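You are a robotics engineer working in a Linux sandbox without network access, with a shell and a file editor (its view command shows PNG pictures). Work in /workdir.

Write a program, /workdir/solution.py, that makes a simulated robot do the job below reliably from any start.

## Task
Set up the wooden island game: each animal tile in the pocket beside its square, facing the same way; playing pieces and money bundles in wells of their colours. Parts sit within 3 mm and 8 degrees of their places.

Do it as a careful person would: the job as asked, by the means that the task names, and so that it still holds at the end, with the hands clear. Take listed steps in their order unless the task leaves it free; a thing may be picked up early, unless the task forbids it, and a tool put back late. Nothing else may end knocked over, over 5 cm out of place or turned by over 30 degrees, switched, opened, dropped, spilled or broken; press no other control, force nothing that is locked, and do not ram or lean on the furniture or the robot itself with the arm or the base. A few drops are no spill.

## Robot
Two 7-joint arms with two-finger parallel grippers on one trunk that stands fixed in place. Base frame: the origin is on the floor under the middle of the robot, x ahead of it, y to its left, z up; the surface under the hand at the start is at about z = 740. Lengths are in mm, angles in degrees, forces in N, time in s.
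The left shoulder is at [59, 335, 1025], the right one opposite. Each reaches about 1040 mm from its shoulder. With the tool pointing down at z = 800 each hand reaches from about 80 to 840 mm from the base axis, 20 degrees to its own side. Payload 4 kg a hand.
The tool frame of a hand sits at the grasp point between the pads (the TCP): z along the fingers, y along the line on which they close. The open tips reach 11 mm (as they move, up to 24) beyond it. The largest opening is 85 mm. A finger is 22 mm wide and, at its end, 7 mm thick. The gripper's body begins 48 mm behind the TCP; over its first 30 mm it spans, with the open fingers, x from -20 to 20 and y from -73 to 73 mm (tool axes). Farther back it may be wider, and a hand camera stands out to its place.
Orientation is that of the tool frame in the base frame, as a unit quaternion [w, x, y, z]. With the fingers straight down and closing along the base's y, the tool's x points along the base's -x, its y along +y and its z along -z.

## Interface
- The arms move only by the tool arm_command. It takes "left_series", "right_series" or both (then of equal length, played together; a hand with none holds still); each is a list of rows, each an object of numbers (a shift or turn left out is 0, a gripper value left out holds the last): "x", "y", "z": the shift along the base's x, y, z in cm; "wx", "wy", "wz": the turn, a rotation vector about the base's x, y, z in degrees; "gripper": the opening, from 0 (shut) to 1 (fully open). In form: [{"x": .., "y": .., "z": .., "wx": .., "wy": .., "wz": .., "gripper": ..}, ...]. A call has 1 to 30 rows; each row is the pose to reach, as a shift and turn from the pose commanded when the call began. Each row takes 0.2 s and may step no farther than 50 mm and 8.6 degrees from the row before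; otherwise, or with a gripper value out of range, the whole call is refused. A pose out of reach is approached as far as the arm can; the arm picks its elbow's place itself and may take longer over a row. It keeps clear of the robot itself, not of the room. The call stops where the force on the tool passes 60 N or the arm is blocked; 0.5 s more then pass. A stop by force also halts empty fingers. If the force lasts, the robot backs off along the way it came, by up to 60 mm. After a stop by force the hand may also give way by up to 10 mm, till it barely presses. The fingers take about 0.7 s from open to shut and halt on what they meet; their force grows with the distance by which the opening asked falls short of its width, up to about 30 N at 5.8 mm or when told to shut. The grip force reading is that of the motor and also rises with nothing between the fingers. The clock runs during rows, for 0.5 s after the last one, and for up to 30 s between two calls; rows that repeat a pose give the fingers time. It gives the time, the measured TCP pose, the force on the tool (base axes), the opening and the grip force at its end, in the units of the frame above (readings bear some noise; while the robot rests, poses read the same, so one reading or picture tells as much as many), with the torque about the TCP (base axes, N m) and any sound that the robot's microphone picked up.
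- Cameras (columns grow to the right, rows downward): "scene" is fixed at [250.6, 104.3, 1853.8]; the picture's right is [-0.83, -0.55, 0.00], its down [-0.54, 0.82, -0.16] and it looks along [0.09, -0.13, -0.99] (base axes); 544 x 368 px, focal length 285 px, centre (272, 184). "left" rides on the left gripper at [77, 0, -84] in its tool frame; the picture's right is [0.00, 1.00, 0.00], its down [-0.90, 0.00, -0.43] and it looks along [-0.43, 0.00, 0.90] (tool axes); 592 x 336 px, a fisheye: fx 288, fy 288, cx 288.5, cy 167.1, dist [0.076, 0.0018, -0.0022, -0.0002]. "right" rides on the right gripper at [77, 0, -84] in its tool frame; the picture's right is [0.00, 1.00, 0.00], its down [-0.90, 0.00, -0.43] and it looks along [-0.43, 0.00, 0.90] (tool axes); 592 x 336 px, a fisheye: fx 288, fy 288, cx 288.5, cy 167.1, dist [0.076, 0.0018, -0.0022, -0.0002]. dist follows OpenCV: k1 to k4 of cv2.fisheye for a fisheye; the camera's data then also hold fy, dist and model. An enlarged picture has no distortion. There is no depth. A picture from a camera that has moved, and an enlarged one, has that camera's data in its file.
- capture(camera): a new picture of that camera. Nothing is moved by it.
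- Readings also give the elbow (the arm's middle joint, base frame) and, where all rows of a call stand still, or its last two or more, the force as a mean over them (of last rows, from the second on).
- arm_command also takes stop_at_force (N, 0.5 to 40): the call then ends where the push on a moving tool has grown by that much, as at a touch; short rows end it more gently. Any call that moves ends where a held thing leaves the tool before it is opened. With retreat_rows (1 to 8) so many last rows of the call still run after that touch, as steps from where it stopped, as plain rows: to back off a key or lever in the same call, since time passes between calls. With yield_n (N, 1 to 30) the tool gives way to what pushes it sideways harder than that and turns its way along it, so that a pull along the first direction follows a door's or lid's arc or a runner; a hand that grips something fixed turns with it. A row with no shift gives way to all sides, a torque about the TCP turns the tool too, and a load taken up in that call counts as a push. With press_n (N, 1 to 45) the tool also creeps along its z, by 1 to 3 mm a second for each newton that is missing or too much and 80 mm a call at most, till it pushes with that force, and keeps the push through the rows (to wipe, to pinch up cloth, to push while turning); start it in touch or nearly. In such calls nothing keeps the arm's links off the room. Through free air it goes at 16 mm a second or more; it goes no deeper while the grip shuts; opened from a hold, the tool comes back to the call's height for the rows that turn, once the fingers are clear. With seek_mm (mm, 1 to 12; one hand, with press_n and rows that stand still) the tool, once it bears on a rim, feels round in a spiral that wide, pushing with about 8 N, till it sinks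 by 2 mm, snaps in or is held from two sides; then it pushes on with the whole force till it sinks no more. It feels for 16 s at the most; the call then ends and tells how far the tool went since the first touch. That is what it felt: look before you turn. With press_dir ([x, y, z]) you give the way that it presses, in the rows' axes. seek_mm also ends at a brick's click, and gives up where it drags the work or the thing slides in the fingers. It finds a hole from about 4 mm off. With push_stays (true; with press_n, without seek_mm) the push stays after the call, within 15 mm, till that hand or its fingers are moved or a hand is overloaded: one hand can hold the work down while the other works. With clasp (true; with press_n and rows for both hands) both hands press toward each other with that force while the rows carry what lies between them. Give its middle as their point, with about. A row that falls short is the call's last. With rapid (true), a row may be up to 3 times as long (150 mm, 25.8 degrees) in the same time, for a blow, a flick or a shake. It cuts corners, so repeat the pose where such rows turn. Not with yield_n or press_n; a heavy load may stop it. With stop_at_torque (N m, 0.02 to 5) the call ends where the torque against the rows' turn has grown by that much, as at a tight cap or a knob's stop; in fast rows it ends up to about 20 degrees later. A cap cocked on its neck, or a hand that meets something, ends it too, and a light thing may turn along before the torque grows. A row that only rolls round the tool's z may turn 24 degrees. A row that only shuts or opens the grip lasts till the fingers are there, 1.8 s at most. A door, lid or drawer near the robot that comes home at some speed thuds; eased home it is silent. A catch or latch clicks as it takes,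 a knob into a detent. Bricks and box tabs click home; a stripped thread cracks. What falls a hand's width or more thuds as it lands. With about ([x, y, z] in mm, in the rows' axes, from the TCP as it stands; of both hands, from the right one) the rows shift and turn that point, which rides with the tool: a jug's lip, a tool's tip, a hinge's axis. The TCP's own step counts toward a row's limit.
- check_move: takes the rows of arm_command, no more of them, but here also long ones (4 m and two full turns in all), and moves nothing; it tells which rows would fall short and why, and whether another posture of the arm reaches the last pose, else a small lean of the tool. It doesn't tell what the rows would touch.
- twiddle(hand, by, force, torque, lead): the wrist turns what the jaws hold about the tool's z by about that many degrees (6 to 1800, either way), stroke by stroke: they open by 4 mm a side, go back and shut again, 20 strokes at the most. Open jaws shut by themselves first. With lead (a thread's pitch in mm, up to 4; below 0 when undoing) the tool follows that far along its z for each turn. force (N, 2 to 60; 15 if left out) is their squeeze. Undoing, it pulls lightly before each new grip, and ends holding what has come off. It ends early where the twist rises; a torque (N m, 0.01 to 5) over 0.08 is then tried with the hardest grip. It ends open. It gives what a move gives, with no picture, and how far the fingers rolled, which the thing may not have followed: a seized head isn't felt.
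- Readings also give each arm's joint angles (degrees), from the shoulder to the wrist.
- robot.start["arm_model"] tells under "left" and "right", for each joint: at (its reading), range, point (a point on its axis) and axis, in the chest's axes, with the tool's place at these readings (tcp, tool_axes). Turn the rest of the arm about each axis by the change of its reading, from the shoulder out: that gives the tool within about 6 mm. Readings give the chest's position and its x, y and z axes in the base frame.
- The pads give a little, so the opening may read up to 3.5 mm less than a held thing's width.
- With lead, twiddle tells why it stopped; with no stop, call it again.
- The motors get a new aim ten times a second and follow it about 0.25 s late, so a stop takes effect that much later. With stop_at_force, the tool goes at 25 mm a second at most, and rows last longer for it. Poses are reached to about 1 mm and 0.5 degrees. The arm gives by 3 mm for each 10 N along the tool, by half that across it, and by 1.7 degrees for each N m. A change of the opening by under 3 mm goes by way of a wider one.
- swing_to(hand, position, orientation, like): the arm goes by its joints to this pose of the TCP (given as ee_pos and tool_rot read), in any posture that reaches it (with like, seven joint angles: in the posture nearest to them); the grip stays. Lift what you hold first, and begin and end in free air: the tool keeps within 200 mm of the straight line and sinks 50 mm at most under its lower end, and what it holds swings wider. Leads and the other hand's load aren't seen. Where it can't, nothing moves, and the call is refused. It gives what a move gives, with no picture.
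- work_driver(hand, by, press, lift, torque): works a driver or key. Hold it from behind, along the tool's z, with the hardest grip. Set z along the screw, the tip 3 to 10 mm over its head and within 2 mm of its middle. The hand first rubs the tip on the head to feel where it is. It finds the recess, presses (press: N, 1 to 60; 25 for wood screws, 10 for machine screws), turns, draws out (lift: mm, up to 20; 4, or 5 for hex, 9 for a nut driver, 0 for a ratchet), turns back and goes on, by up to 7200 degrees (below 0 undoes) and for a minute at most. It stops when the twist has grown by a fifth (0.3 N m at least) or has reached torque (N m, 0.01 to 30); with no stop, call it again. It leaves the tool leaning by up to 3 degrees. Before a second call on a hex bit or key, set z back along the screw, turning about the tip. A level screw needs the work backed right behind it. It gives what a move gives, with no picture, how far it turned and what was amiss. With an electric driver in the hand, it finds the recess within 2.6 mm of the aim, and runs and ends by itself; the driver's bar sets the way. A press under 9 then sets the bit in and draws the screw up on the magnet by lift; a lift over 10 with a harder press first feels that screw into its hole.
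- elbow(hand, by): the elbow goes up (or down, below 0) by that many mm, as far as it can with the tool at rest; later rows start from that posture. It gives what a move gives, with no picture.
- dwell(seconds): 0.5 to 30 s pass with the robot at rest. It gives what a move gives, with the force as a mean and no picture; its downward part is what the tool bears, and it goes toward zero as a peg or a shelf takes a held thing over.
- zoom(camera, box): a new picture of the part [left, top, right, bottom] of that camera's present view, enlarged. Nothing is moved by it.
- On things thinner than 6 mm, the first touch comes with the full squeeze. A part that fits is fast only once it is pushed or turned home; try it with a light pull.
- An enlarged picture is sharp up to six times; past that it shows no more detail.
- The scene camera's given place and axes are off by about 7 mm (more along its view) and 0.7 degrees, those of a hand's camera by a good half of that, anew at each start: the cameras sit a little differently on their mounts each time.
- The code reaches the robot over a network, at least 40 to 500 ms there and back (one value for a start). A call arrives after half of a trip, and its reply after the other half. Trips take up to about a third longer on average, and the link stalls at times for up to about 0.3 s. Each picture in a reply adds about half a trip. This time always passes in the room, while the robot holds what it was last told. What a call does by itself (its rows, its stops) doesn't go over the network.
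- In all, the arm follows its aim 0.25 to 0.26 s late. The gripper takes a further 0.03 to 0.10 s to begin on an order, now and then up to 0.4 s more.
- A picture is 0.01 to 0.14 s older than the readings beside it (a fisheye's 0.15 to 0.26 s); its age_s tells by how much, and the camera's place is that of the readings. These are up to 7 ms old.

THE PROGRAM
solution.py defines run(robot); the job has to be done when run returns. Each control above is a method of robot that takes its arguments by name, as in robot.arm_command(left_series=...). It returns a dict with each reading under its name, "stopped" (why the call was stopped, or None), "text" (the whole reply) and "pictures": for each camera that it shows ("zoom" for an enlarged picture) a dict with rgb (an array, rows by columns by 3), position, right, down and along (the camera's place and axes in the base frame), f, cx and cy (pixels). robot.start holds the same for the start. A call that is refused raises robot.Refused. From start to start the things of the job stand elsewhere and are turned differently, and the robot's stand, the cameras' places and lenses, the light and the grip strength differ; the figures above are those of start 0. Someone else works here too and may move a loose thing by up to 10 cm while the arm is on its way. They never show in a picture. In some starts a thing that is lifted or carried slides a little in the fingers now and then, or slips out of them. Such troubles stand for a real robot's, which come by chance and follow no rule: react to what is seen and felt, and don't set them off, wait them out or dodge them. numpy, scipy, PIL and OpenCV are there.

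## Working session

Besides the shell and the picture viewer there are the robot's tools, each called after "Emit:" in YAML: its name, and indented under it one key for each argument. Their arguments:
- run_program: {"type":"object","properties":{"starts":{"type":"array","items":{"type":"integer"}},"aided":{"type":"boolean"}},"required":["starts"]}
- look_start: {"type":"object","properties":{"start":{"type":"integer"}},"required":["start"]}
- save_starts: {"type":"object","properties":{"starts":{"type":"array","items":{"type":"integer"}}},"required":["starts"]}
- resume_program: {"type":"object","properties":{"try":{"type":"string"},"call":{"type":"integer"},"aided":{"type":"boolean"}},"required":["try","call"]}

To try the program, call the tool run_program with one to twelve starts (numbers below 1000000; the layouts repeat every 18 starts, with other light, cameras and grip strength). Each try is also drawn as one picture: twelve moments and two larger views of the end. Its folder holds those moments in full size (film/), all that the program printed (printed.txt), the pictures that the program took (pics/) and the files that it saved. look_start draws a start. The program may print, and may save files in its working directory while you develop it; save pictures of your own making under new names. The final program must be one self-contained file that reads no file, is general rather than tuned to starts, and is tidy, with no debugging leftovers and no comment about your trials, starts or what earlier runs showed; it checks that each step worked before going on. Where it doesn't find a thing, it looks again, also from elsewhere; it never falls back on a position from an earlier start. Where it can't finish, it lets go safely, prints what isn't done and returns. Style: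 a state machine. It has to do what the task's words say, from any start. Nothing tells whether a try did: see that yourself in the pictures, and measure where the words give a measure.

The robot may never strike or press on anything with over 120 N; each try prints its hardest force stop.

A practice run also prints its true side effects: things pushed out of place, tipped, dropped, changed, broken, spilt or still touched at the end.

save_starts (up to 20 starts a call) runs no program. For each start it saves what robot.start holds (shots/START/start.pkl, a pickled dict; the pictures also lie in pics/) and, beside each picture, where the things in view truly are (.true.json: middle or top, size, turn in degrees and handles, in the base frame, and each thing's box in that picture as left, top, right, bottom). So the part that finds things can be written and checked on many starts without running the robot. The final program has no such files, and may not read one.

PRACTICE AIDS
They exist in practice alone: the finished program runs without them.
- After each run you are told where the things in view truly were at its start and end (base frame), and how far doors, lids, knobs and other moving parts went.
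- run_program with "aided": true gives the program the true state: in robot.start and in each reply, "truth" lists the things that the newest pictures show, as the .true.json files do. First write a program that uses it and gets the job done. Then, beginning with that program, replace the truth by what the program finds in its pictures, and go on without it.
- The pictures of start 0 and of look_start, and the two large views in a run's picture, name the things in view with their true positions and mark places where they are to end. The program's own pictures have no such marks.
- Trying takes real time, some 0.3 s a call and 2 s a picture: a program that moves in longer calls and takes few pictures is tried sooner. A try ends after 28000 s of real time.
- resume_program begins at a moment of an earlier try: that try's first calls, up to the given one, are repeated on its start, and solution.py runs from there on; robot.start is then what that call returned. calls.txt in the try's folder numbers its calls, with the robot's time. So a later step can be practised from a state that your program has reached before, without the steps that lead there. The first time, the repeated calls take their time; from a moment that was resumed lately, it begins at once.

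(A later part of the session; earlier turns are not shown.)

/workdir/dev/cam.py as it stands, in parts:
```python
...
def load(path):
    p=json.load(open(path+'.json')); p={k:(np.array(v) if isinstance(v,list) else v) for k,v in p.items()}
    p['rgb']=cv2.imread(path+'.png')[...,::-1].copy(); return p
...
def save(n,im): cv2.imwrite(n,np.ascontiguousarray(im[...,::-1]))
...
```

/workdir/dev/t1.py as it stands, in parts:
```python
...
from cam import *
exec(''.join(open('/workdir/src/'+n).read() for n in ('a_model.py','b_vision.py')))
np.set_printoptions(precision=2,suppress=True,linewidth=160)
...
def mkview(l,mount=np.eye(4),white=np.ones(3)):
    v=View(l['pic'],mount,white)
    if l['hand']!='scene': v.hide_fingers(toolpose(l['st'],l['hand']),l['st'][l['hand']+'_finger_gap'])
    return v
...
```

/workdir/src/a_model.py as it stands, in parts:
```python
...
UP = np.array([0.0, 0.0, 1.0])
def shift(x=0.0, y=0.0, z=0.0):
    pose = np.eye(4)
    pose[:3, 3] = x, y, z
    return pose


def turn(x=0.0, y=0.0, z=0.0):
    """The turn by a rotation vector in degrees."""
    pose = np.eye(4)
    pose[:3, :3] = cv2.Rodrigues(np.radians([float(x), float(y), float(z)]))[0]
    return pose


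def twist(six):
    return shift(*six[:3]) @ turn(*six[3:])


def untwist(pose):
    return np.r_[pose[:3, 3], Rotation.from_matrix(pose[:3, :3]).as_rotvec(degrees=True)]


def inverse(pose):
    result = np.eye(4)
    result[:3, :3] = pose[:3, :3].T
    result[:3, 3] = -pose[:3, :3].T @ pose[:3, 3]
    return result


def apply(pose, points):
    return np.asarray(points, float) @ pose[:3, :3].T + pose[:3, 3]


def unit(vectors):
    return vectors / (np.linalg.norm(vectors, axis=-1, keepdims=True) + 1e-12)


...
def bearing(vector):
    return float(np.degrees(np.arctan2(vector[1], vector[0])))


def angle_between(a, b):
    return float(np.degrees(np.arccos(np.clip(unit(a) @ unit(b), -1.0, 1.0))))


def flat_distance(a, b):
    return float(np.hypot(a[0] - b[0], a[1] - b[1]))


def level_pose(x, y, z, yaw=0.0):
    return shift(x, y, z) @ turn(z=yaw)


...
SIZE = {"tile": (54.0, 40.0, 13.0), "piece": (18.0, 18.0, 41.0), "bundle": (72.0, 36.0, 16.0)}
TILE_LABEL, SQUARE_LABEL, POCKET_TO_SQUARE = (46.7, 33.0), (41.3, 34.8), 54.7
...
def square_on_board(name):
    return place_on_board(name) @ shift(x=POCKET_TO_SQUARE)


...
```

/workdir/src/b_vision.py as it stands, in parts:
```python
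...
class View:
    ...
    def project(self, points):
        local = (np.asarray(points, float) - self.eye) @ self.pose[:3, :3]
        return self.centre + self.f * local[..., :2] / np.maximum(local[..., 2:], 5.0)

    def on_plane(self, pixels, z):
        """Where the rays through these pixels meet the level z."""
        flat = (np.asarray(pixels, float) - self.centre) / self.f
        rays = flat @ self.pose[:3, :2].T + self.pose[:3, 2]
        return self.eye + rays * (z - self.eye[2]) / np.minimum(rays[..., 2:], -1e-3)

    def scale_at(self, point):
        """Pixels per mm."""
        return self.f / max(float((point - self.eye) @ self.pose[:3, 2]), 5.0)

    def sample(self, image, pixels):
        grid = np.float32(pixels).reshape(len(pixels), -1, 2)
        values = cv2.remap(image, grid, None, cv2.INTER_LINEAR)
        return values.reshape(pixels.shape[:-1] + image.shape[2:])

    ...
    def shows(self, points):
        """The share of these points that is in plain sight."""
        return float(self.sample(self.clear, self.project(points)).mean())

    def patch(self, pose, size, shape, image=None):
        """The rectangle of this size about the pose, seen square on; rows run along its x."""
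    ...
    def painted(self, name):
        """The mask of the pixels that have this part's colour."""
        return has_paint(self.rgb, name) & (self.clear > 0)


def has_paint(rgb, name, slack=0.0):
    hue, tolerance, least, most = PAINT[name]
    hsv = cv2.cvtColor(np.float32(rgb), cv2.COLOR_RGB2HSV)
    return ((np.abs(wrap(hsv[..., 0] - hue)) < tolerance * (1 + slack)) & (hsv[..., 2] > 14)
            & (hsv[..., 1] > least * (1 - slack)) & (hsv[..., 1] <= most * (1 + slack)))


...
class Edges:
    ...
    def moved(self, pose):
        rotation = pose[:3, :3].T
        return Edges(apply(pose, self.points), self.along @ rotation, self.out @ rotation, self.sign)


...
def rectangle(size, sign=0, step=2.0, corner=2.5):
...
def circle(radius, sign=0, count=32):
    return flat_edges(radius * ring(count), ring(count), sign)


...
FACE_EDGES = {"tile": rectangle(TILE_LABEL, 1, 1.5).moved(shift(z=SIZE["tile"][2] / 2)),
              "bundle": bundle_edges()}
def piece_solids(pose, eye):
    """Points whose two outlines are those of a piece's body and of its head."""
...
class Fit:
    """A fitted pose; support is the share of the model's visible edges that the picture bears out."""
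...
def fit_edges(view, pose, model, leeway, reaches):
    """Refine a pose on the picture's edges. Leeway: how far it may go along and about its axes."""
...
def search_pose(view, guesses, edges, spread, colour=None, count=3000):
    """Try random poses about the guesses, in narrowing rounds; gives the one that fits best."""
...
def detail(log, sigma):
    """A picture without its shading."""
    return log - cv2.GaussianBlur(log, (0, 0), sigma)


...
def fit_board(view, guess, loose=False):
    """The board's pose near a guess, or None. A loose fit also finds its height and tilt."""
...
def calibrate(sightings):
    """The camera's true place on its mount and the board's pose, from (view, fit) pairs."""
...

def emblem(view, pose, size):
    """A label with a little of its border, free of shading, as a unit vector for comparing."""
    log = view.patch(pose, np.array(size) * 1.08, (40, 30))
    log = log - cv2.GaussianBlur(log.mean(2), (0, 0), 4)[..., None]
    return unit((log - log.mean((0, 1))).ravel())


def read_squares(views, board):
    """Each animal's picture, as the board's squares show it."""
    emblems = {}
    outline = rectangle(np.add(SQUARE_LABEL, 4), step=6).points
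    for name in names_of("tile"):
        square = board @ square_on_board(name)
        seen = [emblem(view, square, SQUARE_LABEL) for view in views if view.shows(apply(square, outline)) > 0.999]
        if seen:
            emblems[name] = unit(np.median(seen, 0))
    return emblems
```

```bash
cd /workdir/src; cat > c_find.py <<'EOF'
# ---------------------------------------------------------------------------------- finding things

def mosaic(views, middle, size, scale):
    """The views blended on the level of this pose, and the mask of what they cover."""
    shape = np.int32(np.array(size) * scale)
    total, weights = 0.0, 1e-6
    for view in views:
        weight = view.patch(middle, size, shape, cv2.distanceTransform(np.uint8(view.clear), cv2.DIST_L2, 3))
        total = total + view.patch(middle, size, shape) * weight[..., None] ** 2
        weights = weights + weight[..., None] ** 2
    return np.float32(total / weights), weights[..., 0] > 9


def find_outlines(views, middle, area, size, dark_inside):
    """Level rectangles of this size at the height of middle, with how plainly each shows."""
    scale = 0.5
    log, seen = mosaic(views, middle, area, scale)
    rows, columns = np.int32(np.round(np.array(size[:2]) * scale / 2))
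    centre = (np.array(log.shape[1::-1]) - 1) / 2
    found = []
    for yaw in range(-30, 31, 2):
        warp = cv2.getRotationMatrix2D(centre, -yaw, 1)
        turned, known = (cv2.warpAffine(image, warp, log.shape[1::-1]) for image in (log, np.float32(seen)))
        known = cv2.erode(known, np.ones((5, 5)))
        sides = []
        for (axis, half, window), way in itertools.product(((0, rows, (2 * columns - 16, 1)),
                                                            (1, columns, (1, 2 * rows - 16))), (-1, 1)):
            change = np.roll(turned, -way, axis) - np.roll(turned, way, axis)
            strength = change.mean(2) if dark_inside else np.linalg.norm(change, axis=2)
            strength = cv2.dilate(np.clip(strength / 0.3, 0, 1), np.ones((2, 2))) * known
            sides.append(np.roll(cv2.blur(strength, window), -way * half, axis))
        scores = cv2.GaussianBlur(np.prod(np.array(sides) + 0.1, 0) ** 0.25 - 0.1, (0, 0), 0.8)
        for _ in range(3):
            _, score, _, peak = cv2.minMaxLoc(scores)
            y, x = (peak - centre - 0.5) / scale
            found.append((score, middle @ turn(z=yaw) @ shift(x, y)))
            cv2.circle(scores, peak, int(2 * columns), 0.0, -1)
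    kept = []
    for score, pose in sorted(found, key=lambda item: -item[0]):
        if all(flat_distance(pose[:3, 3], other[:3, 3]) > size[1] for _, other in kept):
            kept.append((score, pose))
    return kept


def label_quads(view, scale):
    """Four-cornered light patches of about a label's size."""
    light = view.log.min(2)
    label = TILE_LABEL[0] * TILE_LABEL[1] * scale ** 2
    quads = []
    for sigma, depth in ((1.5, 0.03), (2.5, 0.08), (1.0, 0.015)):
        mask = np.uint8(detail(light, max(sigma * scale, 1.2)) > -depth)
        _, labels, stats, _ = cv2.connectedComponentsWithStats(mask, connectivity=4)
        for index in np.flatnonzero((stats[:, 4] > 0.12 * label) & (stats[:, 2] * stats[:, 3] < 4 * label)):
            left, top, width, height, _ = stats[index]
            hull = cv2.convexHull(cv2.findNonZero(np.uint8(labels[top:top + height, left:left + width] == index)))
            if len(hull) < 4 or not 0.3 * label < cv2.contourArea(hull) < 2 * label:
                continue
            quad = cv2.approxPolyN(np.float32(hull), 4).reshape(-1, 2)
            if len(quad) == 4 and cv2.contourArea(hull) > 0.88 * cv2.contourArea(quad):
                quad = quad[::-1] if cv2.contourArea(quad, True) > 0 else quad
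                quads.append(np.float32(quad + [left, top]))
    return quads


def name_label(view, quad, emblems):
    """The animal that a quad shows, its corners in the label's order, and the likeness."""
    best = (None, quad, 0.0)
    blurred = cv2.GaussianBlur(view.log, (0, 0), 0.1 + 0.01 * np.sqrt(cv2.contourArea(quad)))
    x, y = np.meshgrid(*[((np.arange(n) + 0.5) / n - 0.5) * 2.16 for n in EMBLEM_SHAPE], indexing="ij")
    for first in range(4):
        corners = np.roll(quad, first, 0)
        warp = cv2.getPerspectiveTransform(np.float32(SQUARE_CORNERS), corners)
        seen = emblem(view.sample(blurred, cv2.perspectiveTransform(np.dstack([x, y]), warp)))
        for name, known in emblems.items():
            if seen @ known > best[2]:
                best = (name, corners, float(seen @ known))
    return best


def find_tiles(view, emblems, board, height, upward=UP):
    """The face-up tiles in a view, by name. They are looked for near this height."""
    camera = np.array([[view.f, 0, view.centre[0]], [0, view.f, view.centre[1]], [0, 0, 1]])
    face = shift(z=SIZE["tile"][2] / 2)
    label = np.c_[SQUARE_CORNERS * TILE_LABEL / 2, np.zeros(4)]
    middle = view.on_plane(np.array(view.clear.shape[::-1]) / 2, height)
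    found = {}
    for quad in label_quads(view, view.scale_at(middle)):
        name, corners, likeness = name_label(view, quad, emblems)
        if likeness < 0.5 or (name in found and found[name].support > 0.9):
            continue
        square = board @ square_on_board(name)
        printed = view.project(apply(square, np.c_[SQUARE_CORNERS * SQUARE_LABEL / 2, np.zeros(4)]))
        if np.abs((printed - printed.mean(0)) - (corners - corners.mean(0))).max() < 1.6 * view.scale_at(square[:3, 3]) \
                and np.abs(printed - corners).max() < 8 * view.scale_at(square[:3, 3]):
            continue
        _, turns, shifts, _ = cv2.solvePnPGeneric(label, np.float64(corners), camera, None, flags=cv2.SOLVEPNP_IPPE)
        fits = [fit_edges(view, view.pose @ twist(np.r_[t.ravel(), np.degrees(r.ravel())]) @ inverse(face),
                          FACE_EDGES["tile"], (9, 9, 30, 20, 20, 20), (1.5, 1.0, 0.6))
                for r, t in zip(turns, shifts) if np.isfinite(r).all() and np.isfinite(t).all()]
        fits = [fit for fit in fits if fit.support > 0.7 and fit.seen > 0.75 and abs(fit.pose[2, 3] - height) < 45]
        if not fits:
            continue
        fit = max(fits, key=lambda fit: fit.support - 0.004 * angle_between(fit.pose[:3, 2], upward))
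        seen = emblem(view.patch(fit.pose @ face, np.array(TILE_LABEL) * 1.08, EMBLEM_SHAPE))
        if seen @ emblems[name] > 0.65 and fit.support > found.get(name, Fit(None)).support:
            found[name] = fit
    return found


def blobs(mask, scale, thin, areas):
    """Masks of the patches that are wider than thin (mm) and within the areas (square mm)."""
    disc = cv2.getStructuringElement(cv2.MORPH_ELLIPSE, (int(thin * scale) | 1,) * 2)
    count, labels, stats, _ = cv2.connectedComponentsWithStats(cv2.morphologyEx(np.uint8(mask), cv2.MORPH_OPEN, disc))
    order = sorted(range(1, count), key=lambda index: -stats[index, 4])
    return [labels == index for index in order if areas[0] < stats[index, 4] / scale ** 2 < areas[1]][:4]


def fit_bundle(view, name, guesses, spread):
    """A face-up bundle near one of the guesses, or None."""
    colour = np.float32(has_paint(view.rgb, name, 0.25))
    edges = FACE_EDGES["bundle"]
    colour = cv2.dilate(colour, np.ones((3, 3)))
    pose = search_pose(view, guesses, edges, spread, colour)
    fit = fit_edges(view, pose, edges, (9, 9, 20, 12, 12, 12), (1.2, 0.8, 0.5))
    ground = rectangle((54, 26), step=4).moved(shift(-6, 0, SIZE["bundle"][2] / 2)).points
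    share = view.sample(colour, view.project(apply(fit.pose, ground))).mean()
    return fit if fit.support > 0.68 and fit.seen > 0.6 and share > 0.6 else None


def find_bundle(view, name, explained, height):
    """The face-up bundle of this name, or None. Explained masks what is known to be other things."""
    scale = view.scale_at(view.on_plane(np.array(view.clear.shape[::-1]) / 2, height))
    disc = cv2.getStructuringElement(cv2.MORPH_ELLIPSE, (int(5 * scale) | 1,) * 2)
    mask = cv2.morphologyEx(np.uint8(view.painted(name) & ~explained), cv2.MORPH_CLOSE, disc)
    fits = []
    for blob in blobs(mask, scale, 10, (600, 6000)):
        points = view.on_plane(np.argwhere(blob)[:, ::-1], height)
        middle = points.mean(0)
        yaw = bearing(np.linalg.eigh(np.cov(points[:, :2].T))[1][:, 1])
        guesses = [level_pose(*middle, yaw + way) @ shift(8, 0, -SIZE["bundle"][2] / 2) for way in (0, 180)]
        for guess in guesses:
            fits.append(fit_bundle(view, name, [guess], (6, 3.5, 6, 7, 5, 7)))
    return max(filter(None, fits), key=lambda fit: fit.support, default=None)


def piece_match(view, pose, evidence):
    """How well a piece's silhouette agrees with the evidence: 1 its colour, -1 not, 0 unknown."""
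    solids = piece_solids(pose, view.eye)
    pixels = view.project(np.vstack(solids))
    low = np.int32(np.clip(pixels.min(0) - 1, 0, evidence.shape[::-1]))
    high = np.int32(np.clip(pixels.max(0) + 2, 0, evidence.shape[::-1]))
    if (high - low).min() < 3:
        return -1.0
    shape = np.zeros((high - low)[::-1], np.uint8)
    for solid in solids:
        cv2.fillConvexPoly(shape, cv2.convexHull(np.int32((view.project(solid) - low) * 16)), 1, shift=4)
    return float(np.sum(evidence[low[1]:high[1], low[0]:high[0]] * shape))


def fit_piece(view, guesses, evidence, leeway):
    """The piece near the best of the guesses, or None; its support also counts its colour."""
    guess = max(guesses, key=lambda pose: piece_match(view, pose, evidence))
    fit = fit_edges(view, guess, piece_edges, leeway, (2.5, 1.5, 0.8, 0.5))
    known = piece_match(view, fit.pose, np.abs(evidence))
    agreement = piece_match(view, fit.pose, evidence) / max(known, 1.0)
    if fit.support < 0.5 or fit.seen < 0.4 or agreement < 0.6:
        return None
    fit.support = (fit.support + agreement) / 2
    return fit


def piece_evidence(view, name, explained):
    return np.where(view.painted(name), 1.0 - explained, -view.clear).astype(np.float32)


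def find_piece(view, name, explained, ground, height):
    """The piece of this name, standing or lying, or None. Ground gives the height under a point."""
    scale = view.scale_at(view.on_plane(np.array(view.clear.shape[::-1]) / 2, height))
    evidence = piece_evidence(view, name, explained)
    best, best_score = None, 0.55
    for blob in blobs(evidence > 0, scale, 5, (90, 1100)):
        pixel = np.argwhere(blob).mean(0)[::-1]
        middle = lambda rise: view.on_plane(pixel, ground(view.on_plane(pixel, height + rise - 10)) + rise)
        standing = [shift(*middle(20.5)) @ shift(x, y) for x in (-3, 0, 3) for y in (-3, 0, 3)]
        standing = [shift(pose[0, 3], pose[1, 3], ground(pose[:3, 3]) + 20.5) for pose in standing]
        lying = [level_pose(*middle(8.2), yaw) @ turn(y=94) @ shift(z=2) for yaw in range(0, 360, 10)]
        for guesses, leeway in ((standing, (9, 9, 0.1, 0.1, 0.1, 0)), (lying, (0.4, 9, 9, 15, 1.5, 0))):
            fit = fit_piece(view, guesses, evidence, leeway)
            if fit:
                score = fit.support * min(1.0, piece_match(view, fit.pose, np.float32(blob)) / blob.sum()) ** 2
                if score > best_score:
                    best, best_score = fit, score
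    return best


EOF
python3 - <<'EOF'
s=open('b_vision.py').read()
a=s.index("def emblem("); b=s.index("def read_squares")
s=s[:a]+'''EMBLEM_SHAPE = (40, 30)
SQUARE_CORNERS = np.array([[1.0, 1.0], [-1.0, 1.0], [-1.0, -1.0], [1.0, -1.0]])


def emblem(log):
    """A label's picture without its shading, as a unit vector for comparing."""
    log = log - cv2.GaussianBlur(log.mean(2), (0, 0), 4)[..., None]
    return unit((log - log.mean((0, 1))).ravel())


'''+s[b:]
s=s.replace("seen = [emblem(view, square, SQUARE_LABEL) for view in views if view.shows(apply(square, outline)) > 0.999]",
"seen = [emblem(view.patch(square, np.array(SQUARE_LABEL) * 1.08, EMBLEM_SHAPE))\n                for view in views if view.shows(apply(square, outline)) > 0.999]")
open('b_vision.py','w').write(s)
EOF
cd ../dev; sed -i "s/('a_model.py','b_vision.py')/('a_model.py','b_vision.py','c_find.py')/" t1.py
cat > t2.py <<'EOF'
from t1 import *
m,b=pickle.load(open('cal0.pkl','rb')); b[2,3]=756
S=[]
for i in (6,7,10,11):
    v=mkview(B[i]); f=fit_board(v,b,True); print(f and f.support)
    if i>8 and f: S.append((v,f))
ml,bl,e=calibrate(S); print(untwist(ml),untwist(bl))
V=[mkview(B[i],m) for i in range(4,8)]+[mkview(B[i],ml) for i in range(8,12)]
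for z in (749,800,810,820):
    log,seen=mosaic(V,shift(550,20,z),(800,1400),1); save(f'/tmp/mo{z}.png',np.uint8((np.exp(log)-6).clip(0,255)))
for L in (348,350,352,354,356):
  for W in (140,142,144):
    r=find_outlines(V,shift(550,20,749),(800,1400),(L,W),True); print(L,W,[(round(s,2),untwist(p)[[0,1,5]]) for s,p in r[:3]])
EOF
python3 t2.py
```

```text
0.94067237969677
0.9948186528497409
0.9255520504731861
0.9432314410480349
[ 0.01 -3.43  4.68 -0.21  0.01 -0.06] [463.1   21.35 755.8    0.     0.     0.03]
348 140 [(0.63, array([ 324., -292.,    0.])), (0.59, array([ 468., -292.,    0.])), (0.51, array([468., 334.,   0.]))]
348 142 [(0.67, array([ 324., -292.,    0.])), (0.57, array([ 468., -294.,    0.])), (0.56, array([468., 334.,   0.]))]
348 144 [(0.67, array([ 324., -292.,    0.])), (0.57, array([ 468., -294.,    0.])), (0.56, array([468., 334.,   0.]))]
350 140 [(0.64, array([ 466., -292.,    0.])), (0.59, array([ 326., -294.,    0.])), (0.59, array([466., 334.,   0.]))]
350 142 [(0.68, array([ 466., -292.,    0.])), (0.64, array([466., 334.,   0.])), (0.52, array([484., 184.,   0.]))]
350 144 [(0.68, array([ 466., -292.,    0.])), (0.64, array([466., 334.,   0.])), (0.52, array([484., 184.,   0.]))]
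352 140 [(0.64, array([ 466., -292.,    0.])), (0.59, array([ 326., -294.,    0.])), (0.59, array([466., 334.,   0.]))]
352 142 [(0.68, array([ 466., -292.,    0.])), (0.64, array([466., 334.,   0.])), (0.52, array([484., 184.,   0.]))]
352 144 [(0.68, array([ 466., -292.,    0.])), (0.64, array([466., 334.,   0.])), (0.52, array([484., 184.,   0.]))]
354 140 [(0.64, array([ 466., -292.,    0.])), (0.59, array([ 326., -294.,    0.])), (0.59, array([466., 334.,   0.]))]
354 142 [(0.68, array([ 466., -292.,    0.])), (0.64, array([466., 334.,   0.])), (0.52, array([484., 184.,   0.]))]
354 144 [(0.68, array([ 466., -292.,    0.])), (0.64, array([466., 334.,   0.])), (0.52, array([484., 184.,   0.]))]
356 140 [(0.79, array([ 464., -292.,    0.])), (0.72, array([464., 334.,   0.])), (0.46, array([486., 186.,   0.]))]
356 142 [(0.84, array([ 464., -292.,    0.])), (0.79, array([464., 334.,   0.])), (0.59, array([486., 184.,   0.]))]
356 144 [(0.84, array([ 464., -292.,    0.])), (0.79, array([464., 334.,   0.])), (0.59, array([486., 184.,   0.]))]
```

View /tmp/mo810.png

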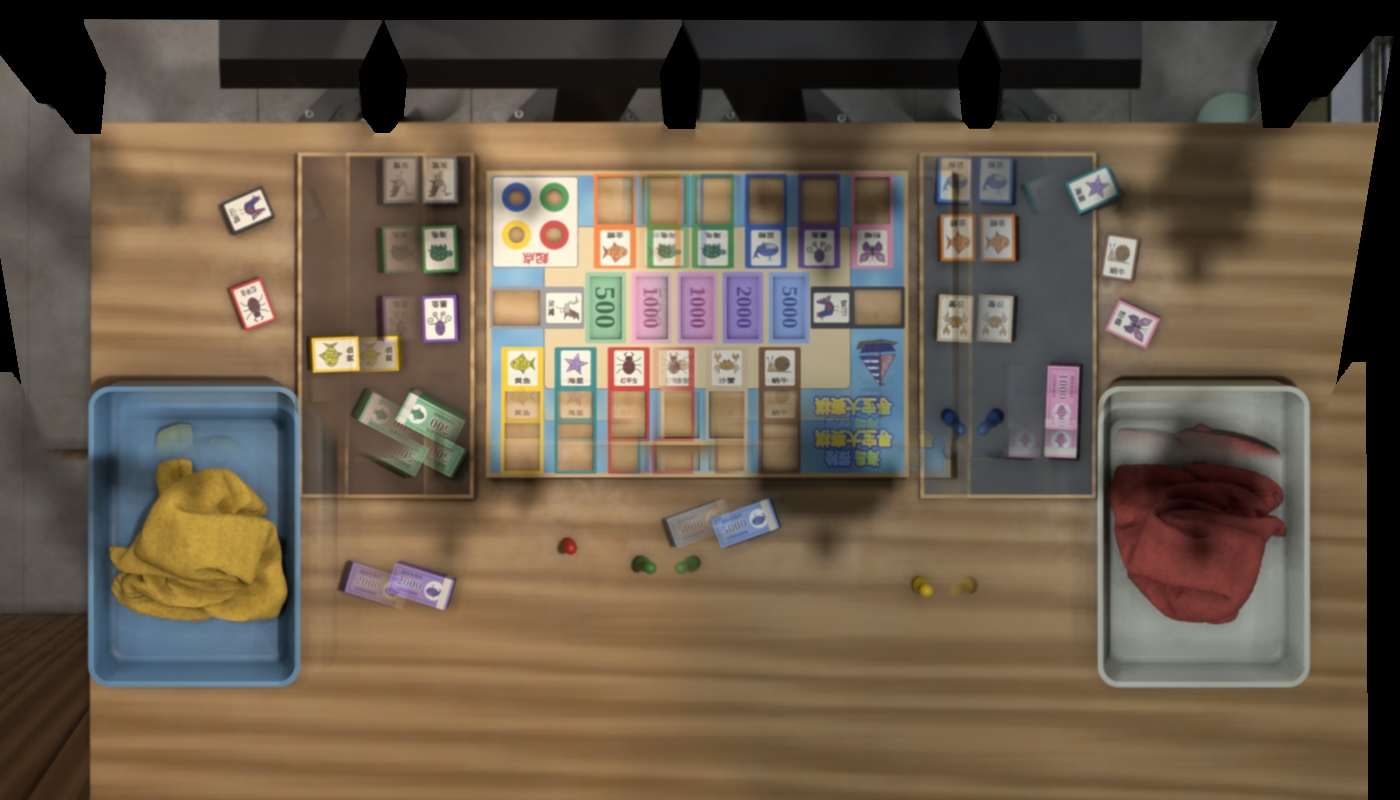

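```bash
cd /workdir; ls -la . src dev runs; cat src/a_model.py
```

```text
.:
total 40
drwxr-xr-x  8 agent agent 4096 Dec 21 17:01 .
drwxr-xr-x 22 root  root  4096 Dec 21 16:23 ..
drwxr-xr-x  2 agent agent 4096 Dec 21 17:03 dev
drwxr-xr-x  2 agent agent 4096 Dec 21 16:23 pics
drwxr-xr-x  8 agent agent 4096 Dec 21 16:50 runs
drwxr-xr-x 20 agent agent 4096 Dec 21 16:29 shots
-rw-r--r--  1 agent agent 6182 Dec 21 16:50 solution.py
drwxr-xr-x  2 agent agent 4096 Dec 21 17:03 src
drwxr-xr-x  3 agent agent 4096 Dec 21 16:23 start0

dev:
total 2656
drwxr-xr-x 2 agent agent    4096 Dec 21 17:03 .
drwxr-xr-x 8 agent agent    4096 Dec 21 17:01 ..
-rw-r--r-- 1 agent agent     440 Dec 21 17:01 cal0.pkl
-rw-r--r-- 1 agent agent    1748 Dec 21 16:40 cam.py
-rw-r--r-- 1 agent agent     979 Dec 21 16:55 meas.py
-rw-r--r-- 1 agent agent 2659403 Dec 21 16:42 mosaic.png
-rw-r--r-- 1 agent agent    1152 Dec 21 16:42 sfm.npy
-rw-r--r-- 1 agent agent    2364 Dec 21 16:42 sfm.py
-rw-r--r-- 1 agent agent    1865 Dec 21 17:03 t1.py
-rw-r--r-- 1 agent agent     654 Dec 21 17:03 t2.py
-rw-r--r-- 1 agent agent    2280 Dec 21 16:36 x1.py
-rw-r--r-- 1 agent agent    1770 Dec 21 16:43 x2.py
-rw-r--r-- 1 agent agent    1877 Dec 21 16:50 x3.py
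-rw-r--r-- 1 agent agent    4305 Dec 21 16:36 xbase.py

runs:
total 32
drwxr-xr-x 8 agent agent 4096 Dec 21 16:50 .
drwxr-xr-x 8 agent agent 4096 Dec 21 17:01 ..
drwxr-xr-x 3 agent agent 4096 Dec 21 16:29 002_start1
drwxr-xr-x 4 agent agent 4096 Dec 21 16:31 003_start0
drwxr-xr-x 4 agent agent 4096 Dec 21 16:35 004_start0
drwxr-xr-x 4 agent agent 4096 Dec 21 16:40 005_start0
drwxr-xr-x 4 agent agent 4096 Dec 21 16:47 006_start0
drwxr-xr-x 4 agent agent 4096 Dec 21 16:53 007_start0

src:
total 48
drwxr-xr-x 2 agent agent  4096 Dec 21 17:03 .
drwxr-xr-x 8 agent agent  4096 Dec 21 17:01 ..
-rw-r--r-- 1 agent agent  6351 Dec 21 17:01 a_model.py
-rw-r--r-- 1 agent agent 18846 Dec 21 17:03 b_vision.py
-rw-r--r-- 1 agent agent 10937 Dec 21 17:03 c_find.py
"""Set up the wooden island game.

The hand cameras are calibrated on the board's print. Then every tile, playing piece and money
bundle is looked at, gripped, measured in the fingers, set into its place and looked at again.
The job runs as a state machine (class Job). Lengths are in mm and angles in degrees; a pose
is a 4 x 4 matrix in the base frame.
"""
import itertools
from dataclasses import dataclass, field

import cv2
import numpy as np
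from scipy.optimize import least_squares
from scipy.spatial.transform import Rotation

# ---------------------------------------------------------------------------------- geometry

UP = np.array([0.0, 0.0, 1.0])


def shift(x=0.0, y=0.0, z=0.0):
    pose = np.eye(4)
    pose[:3, 3] = x, y, z
    return pose


def turn(x=0.0, y=0.0, z=0.0):
    """The turn by a rotation vector in degrees."""
    pose = np.eye(4)
    pose[:3, :3] = cv2.Rodrigues(np.radians([float(x), float(y), float(z)]))[0]
    return pose


def twist(six):
    return shift(*six[:3]) @ turn(*six[3:])


def untwist(pose):
    return np.r_[pose[:3, 3], Rotation.from_matrix(pose[:3, :3]).as_rotvec(degrees=True)]


def inverse(pose):
    result = np.eye(4)
    result[:3, :3] = pose[:3, :3].T
    result[:3, 3] = -pose[:3, :3].T @ pose[:3, 3]
    return result


def apply(pose, points):
    return np.asarray(points, float) @ pose[:3, :3].T + pose[:3, 3]


def unit(vectors):
    return vectors / (np.linalg.norm(vectors, axis=-1, keepdims=True) + 1e-12)


def wrap(angle):
    return (angle + 180.0) % 360.0 - 180.0


def bearing(vector):
    return float(np.degrees(np.arctan2(vector[1], vector[0])))


def angle_between(a, b):
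    return float(np.degrees(np.arccos(np.clip(unit(a) @ unit(b), -1.0, 1.0))))


def flat_distance(a, b):
    return float(np.hypot(a[0] - b[0], a[1] - b[1]))


def level_pose(x, y, z, yaw=0.0):
    return shift(x, y, z) @ turn(z=yaw)


def box_corners(low, high):
    return np.array(list(itertools.product(*zip(low, high))), float)


# ---------------------------------------------------------------------------------- the game
# The board's frame lies in the middle of its top face, x across it and y along it. A part's frame
# lies in its middle; z points out of its printed face (or to a piece's head), and x to the top of
# a tile's picture or to a bundle's band.

TABLE_GUESS = 740.0
BOARD = (320.0, 440.0, 16.0)
TRAY = (360.0, 150.0, 9.0)
BIN = (300.0, 230.0, 70.0)
RECESS = 4.0
SIZE = {"tile": (54.0, 40.0, 13.0), "piece": (18.0, 18.0, 41.0), "bundle": (72.0, 36.0, 16.0)}
TILE_LABEL, SQUARE_LABEL, POCKET_TO_SQUARE = (46.7, 33.0), (41.3, 34.8), 54.7
FRAME, POCKET_TO_FRAME, MONEY_FRAME, RING = (110.0, 49.3), 24.0, (83.0, 47.3), 17.1
BAND, MEDALLION = (24.7, 33.3), (16.9, 11.3)
FOOT, NECK, HEAD = (9.0, -9.5), (3.6, 6.5), (7.2, 13.3)  # a piece's radii, with their heights
WOOD, SEA, SAND, WHITE = (200, 160, 110), (130, 170, 195), (225, 200, 155), (250, 240, 220)

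# name: place on the board (x, y, facing) and the colour that is printed around it
PLACES = {
    "orange carp tile": (-125, -70, 0, (237, 131, 72)),
    "green turtle tile": (-125, -8, 0, (95, 158, 96)),
    "blue whale tile": (-125, 54, 0, (90, 115, 182)),
    "purple squid tile": (-125, 116, 0, (134, 98, 162)),
    "pink moth tile": (-125, 178, 0, (232, 150, 165)),
    "grey heron tile": (0, -185, 90, (150, 145, 142)),
    "black hen tile": (0, 185, -90, (75, 72, 72)),
    "yellow fish tile": (125, -178, 180, (231, 189, 59)),
    "teal starfish tile": (125, -116, 180, (76, 140, 138)),
    "red beetle tile": (125, -54, 180, (205, 83, 78)),
    "beige crab tile": (125, 8, 180, (208, 180, 144)),
    "brown snail tile": (125, 70, 180, (133, 96, 75)),
    "blue playing piece": (-129, -185, 0, (80, 110, 190)),
    "green playing piece": (-129, -141, 0, (100, 164, 101)),
    "yellow playing piece": (-85, -185, 0, (250, 212, 77)),
    "red playing piece": (-85, -141, 0, (208, 91, 84)),
    "green money bundle": (0, -81, 0, (152, 193, 154)),
    "pink money bundle": (0, -27, 0, (234, 167, 191)),
    "purple money bundle": (0, 27, 0, (173, 147, 205)),
    "blue money bundle": (0, 81, 0, (160, 176, 220)),
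}

# name: hue and its tolerance, least and greatest saturation (under white light)
PAINT = {
    "blue playing piece": (222, 20, 0.5, 1.0),
    "green playing piece": (130, 32, 0.42, 1.0),
    "yellow playing piece": (50, 12, 0.66, 1.0),
    "red playing piece": (358, 14, 0.6, 1.0),
    "green money bundle": (135, 32, 0.13, 0.6),
    "pink money bundle": (325, 22, 0.16, 0.7),
    "purple money bundle": (266, 21, 0.18, 0.7),
    "blue money bundle": (222, 20, 0.22, 0.7),
}


def kind_of(name):
    return name.split()[-1]


def names_of(kind):
    return [name for name in PLACES if kind_of(name) == kind]


def size_of(name):
    return np.array(SIZE[kind_of(name)])


def corners_of(name, margin=0.0):
    half = size_of(name) / 2 + margin
    return box_corners(-half, half)


def place_on_board(name):
    """The middle of a part's recess, level with the board's top."""
    x, y, facing, _ = PLACES[name]
    return level_pose(x, y, 0.0, facing)


def seat_on_board(name):
    """The pose of a part that sits in its recess."""
    return place_on_board(name) @ shift(z=size_of(name)[2] / 2 - RECESS)


def square_on_board(name):
    return place_on_board(name) @ shift(x=POCKET_TO_SQUARE)


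# The gripper, in the tool frame: its fingertips' reach and the boxes that hold it.

def tip_reach(gap):
    return float(np.interp(gap, [0, 18, 30, 40, 50, 60, 72, 85],
                           [24.0, 24.1, 23.5, 22.6, 21.0, 18.8, 15.4, 10.8]))


def hand_boxes(gap):
    tip, inner = tip_reach(gap), gap / 2
    finger = [((-11, inner, tip - 38), (11, inner + 7.5, tip)),
              ((-8, inner, tip - 38), (8, inner + 10, tip - 4)),
              ((-9, inner, tip - 38), (9, inner + 13, tip - 11)),
              ((-14, inner, tip - 50), (14, inner + 22, tip - 34)),
              ((-20, inner - 3, -70), (20, inner + 32, tip - 42)),
              ((-14, 0, -92), (14, min(75, inner + 43), tip - 62))]
    other = [((low[0], -high[1], low[2]), (high[0], -low[1], high[2])) for low, high in finger]
    body = [((-20, -30, -80), (20, 30, -48)), ((-39, -43, -145), (39, 43, -78)),
            ((-48, -50, -300), (70, 50, -143)), ((62, -17, -118), (102, 17, -76))]
    return finger + other + body
```

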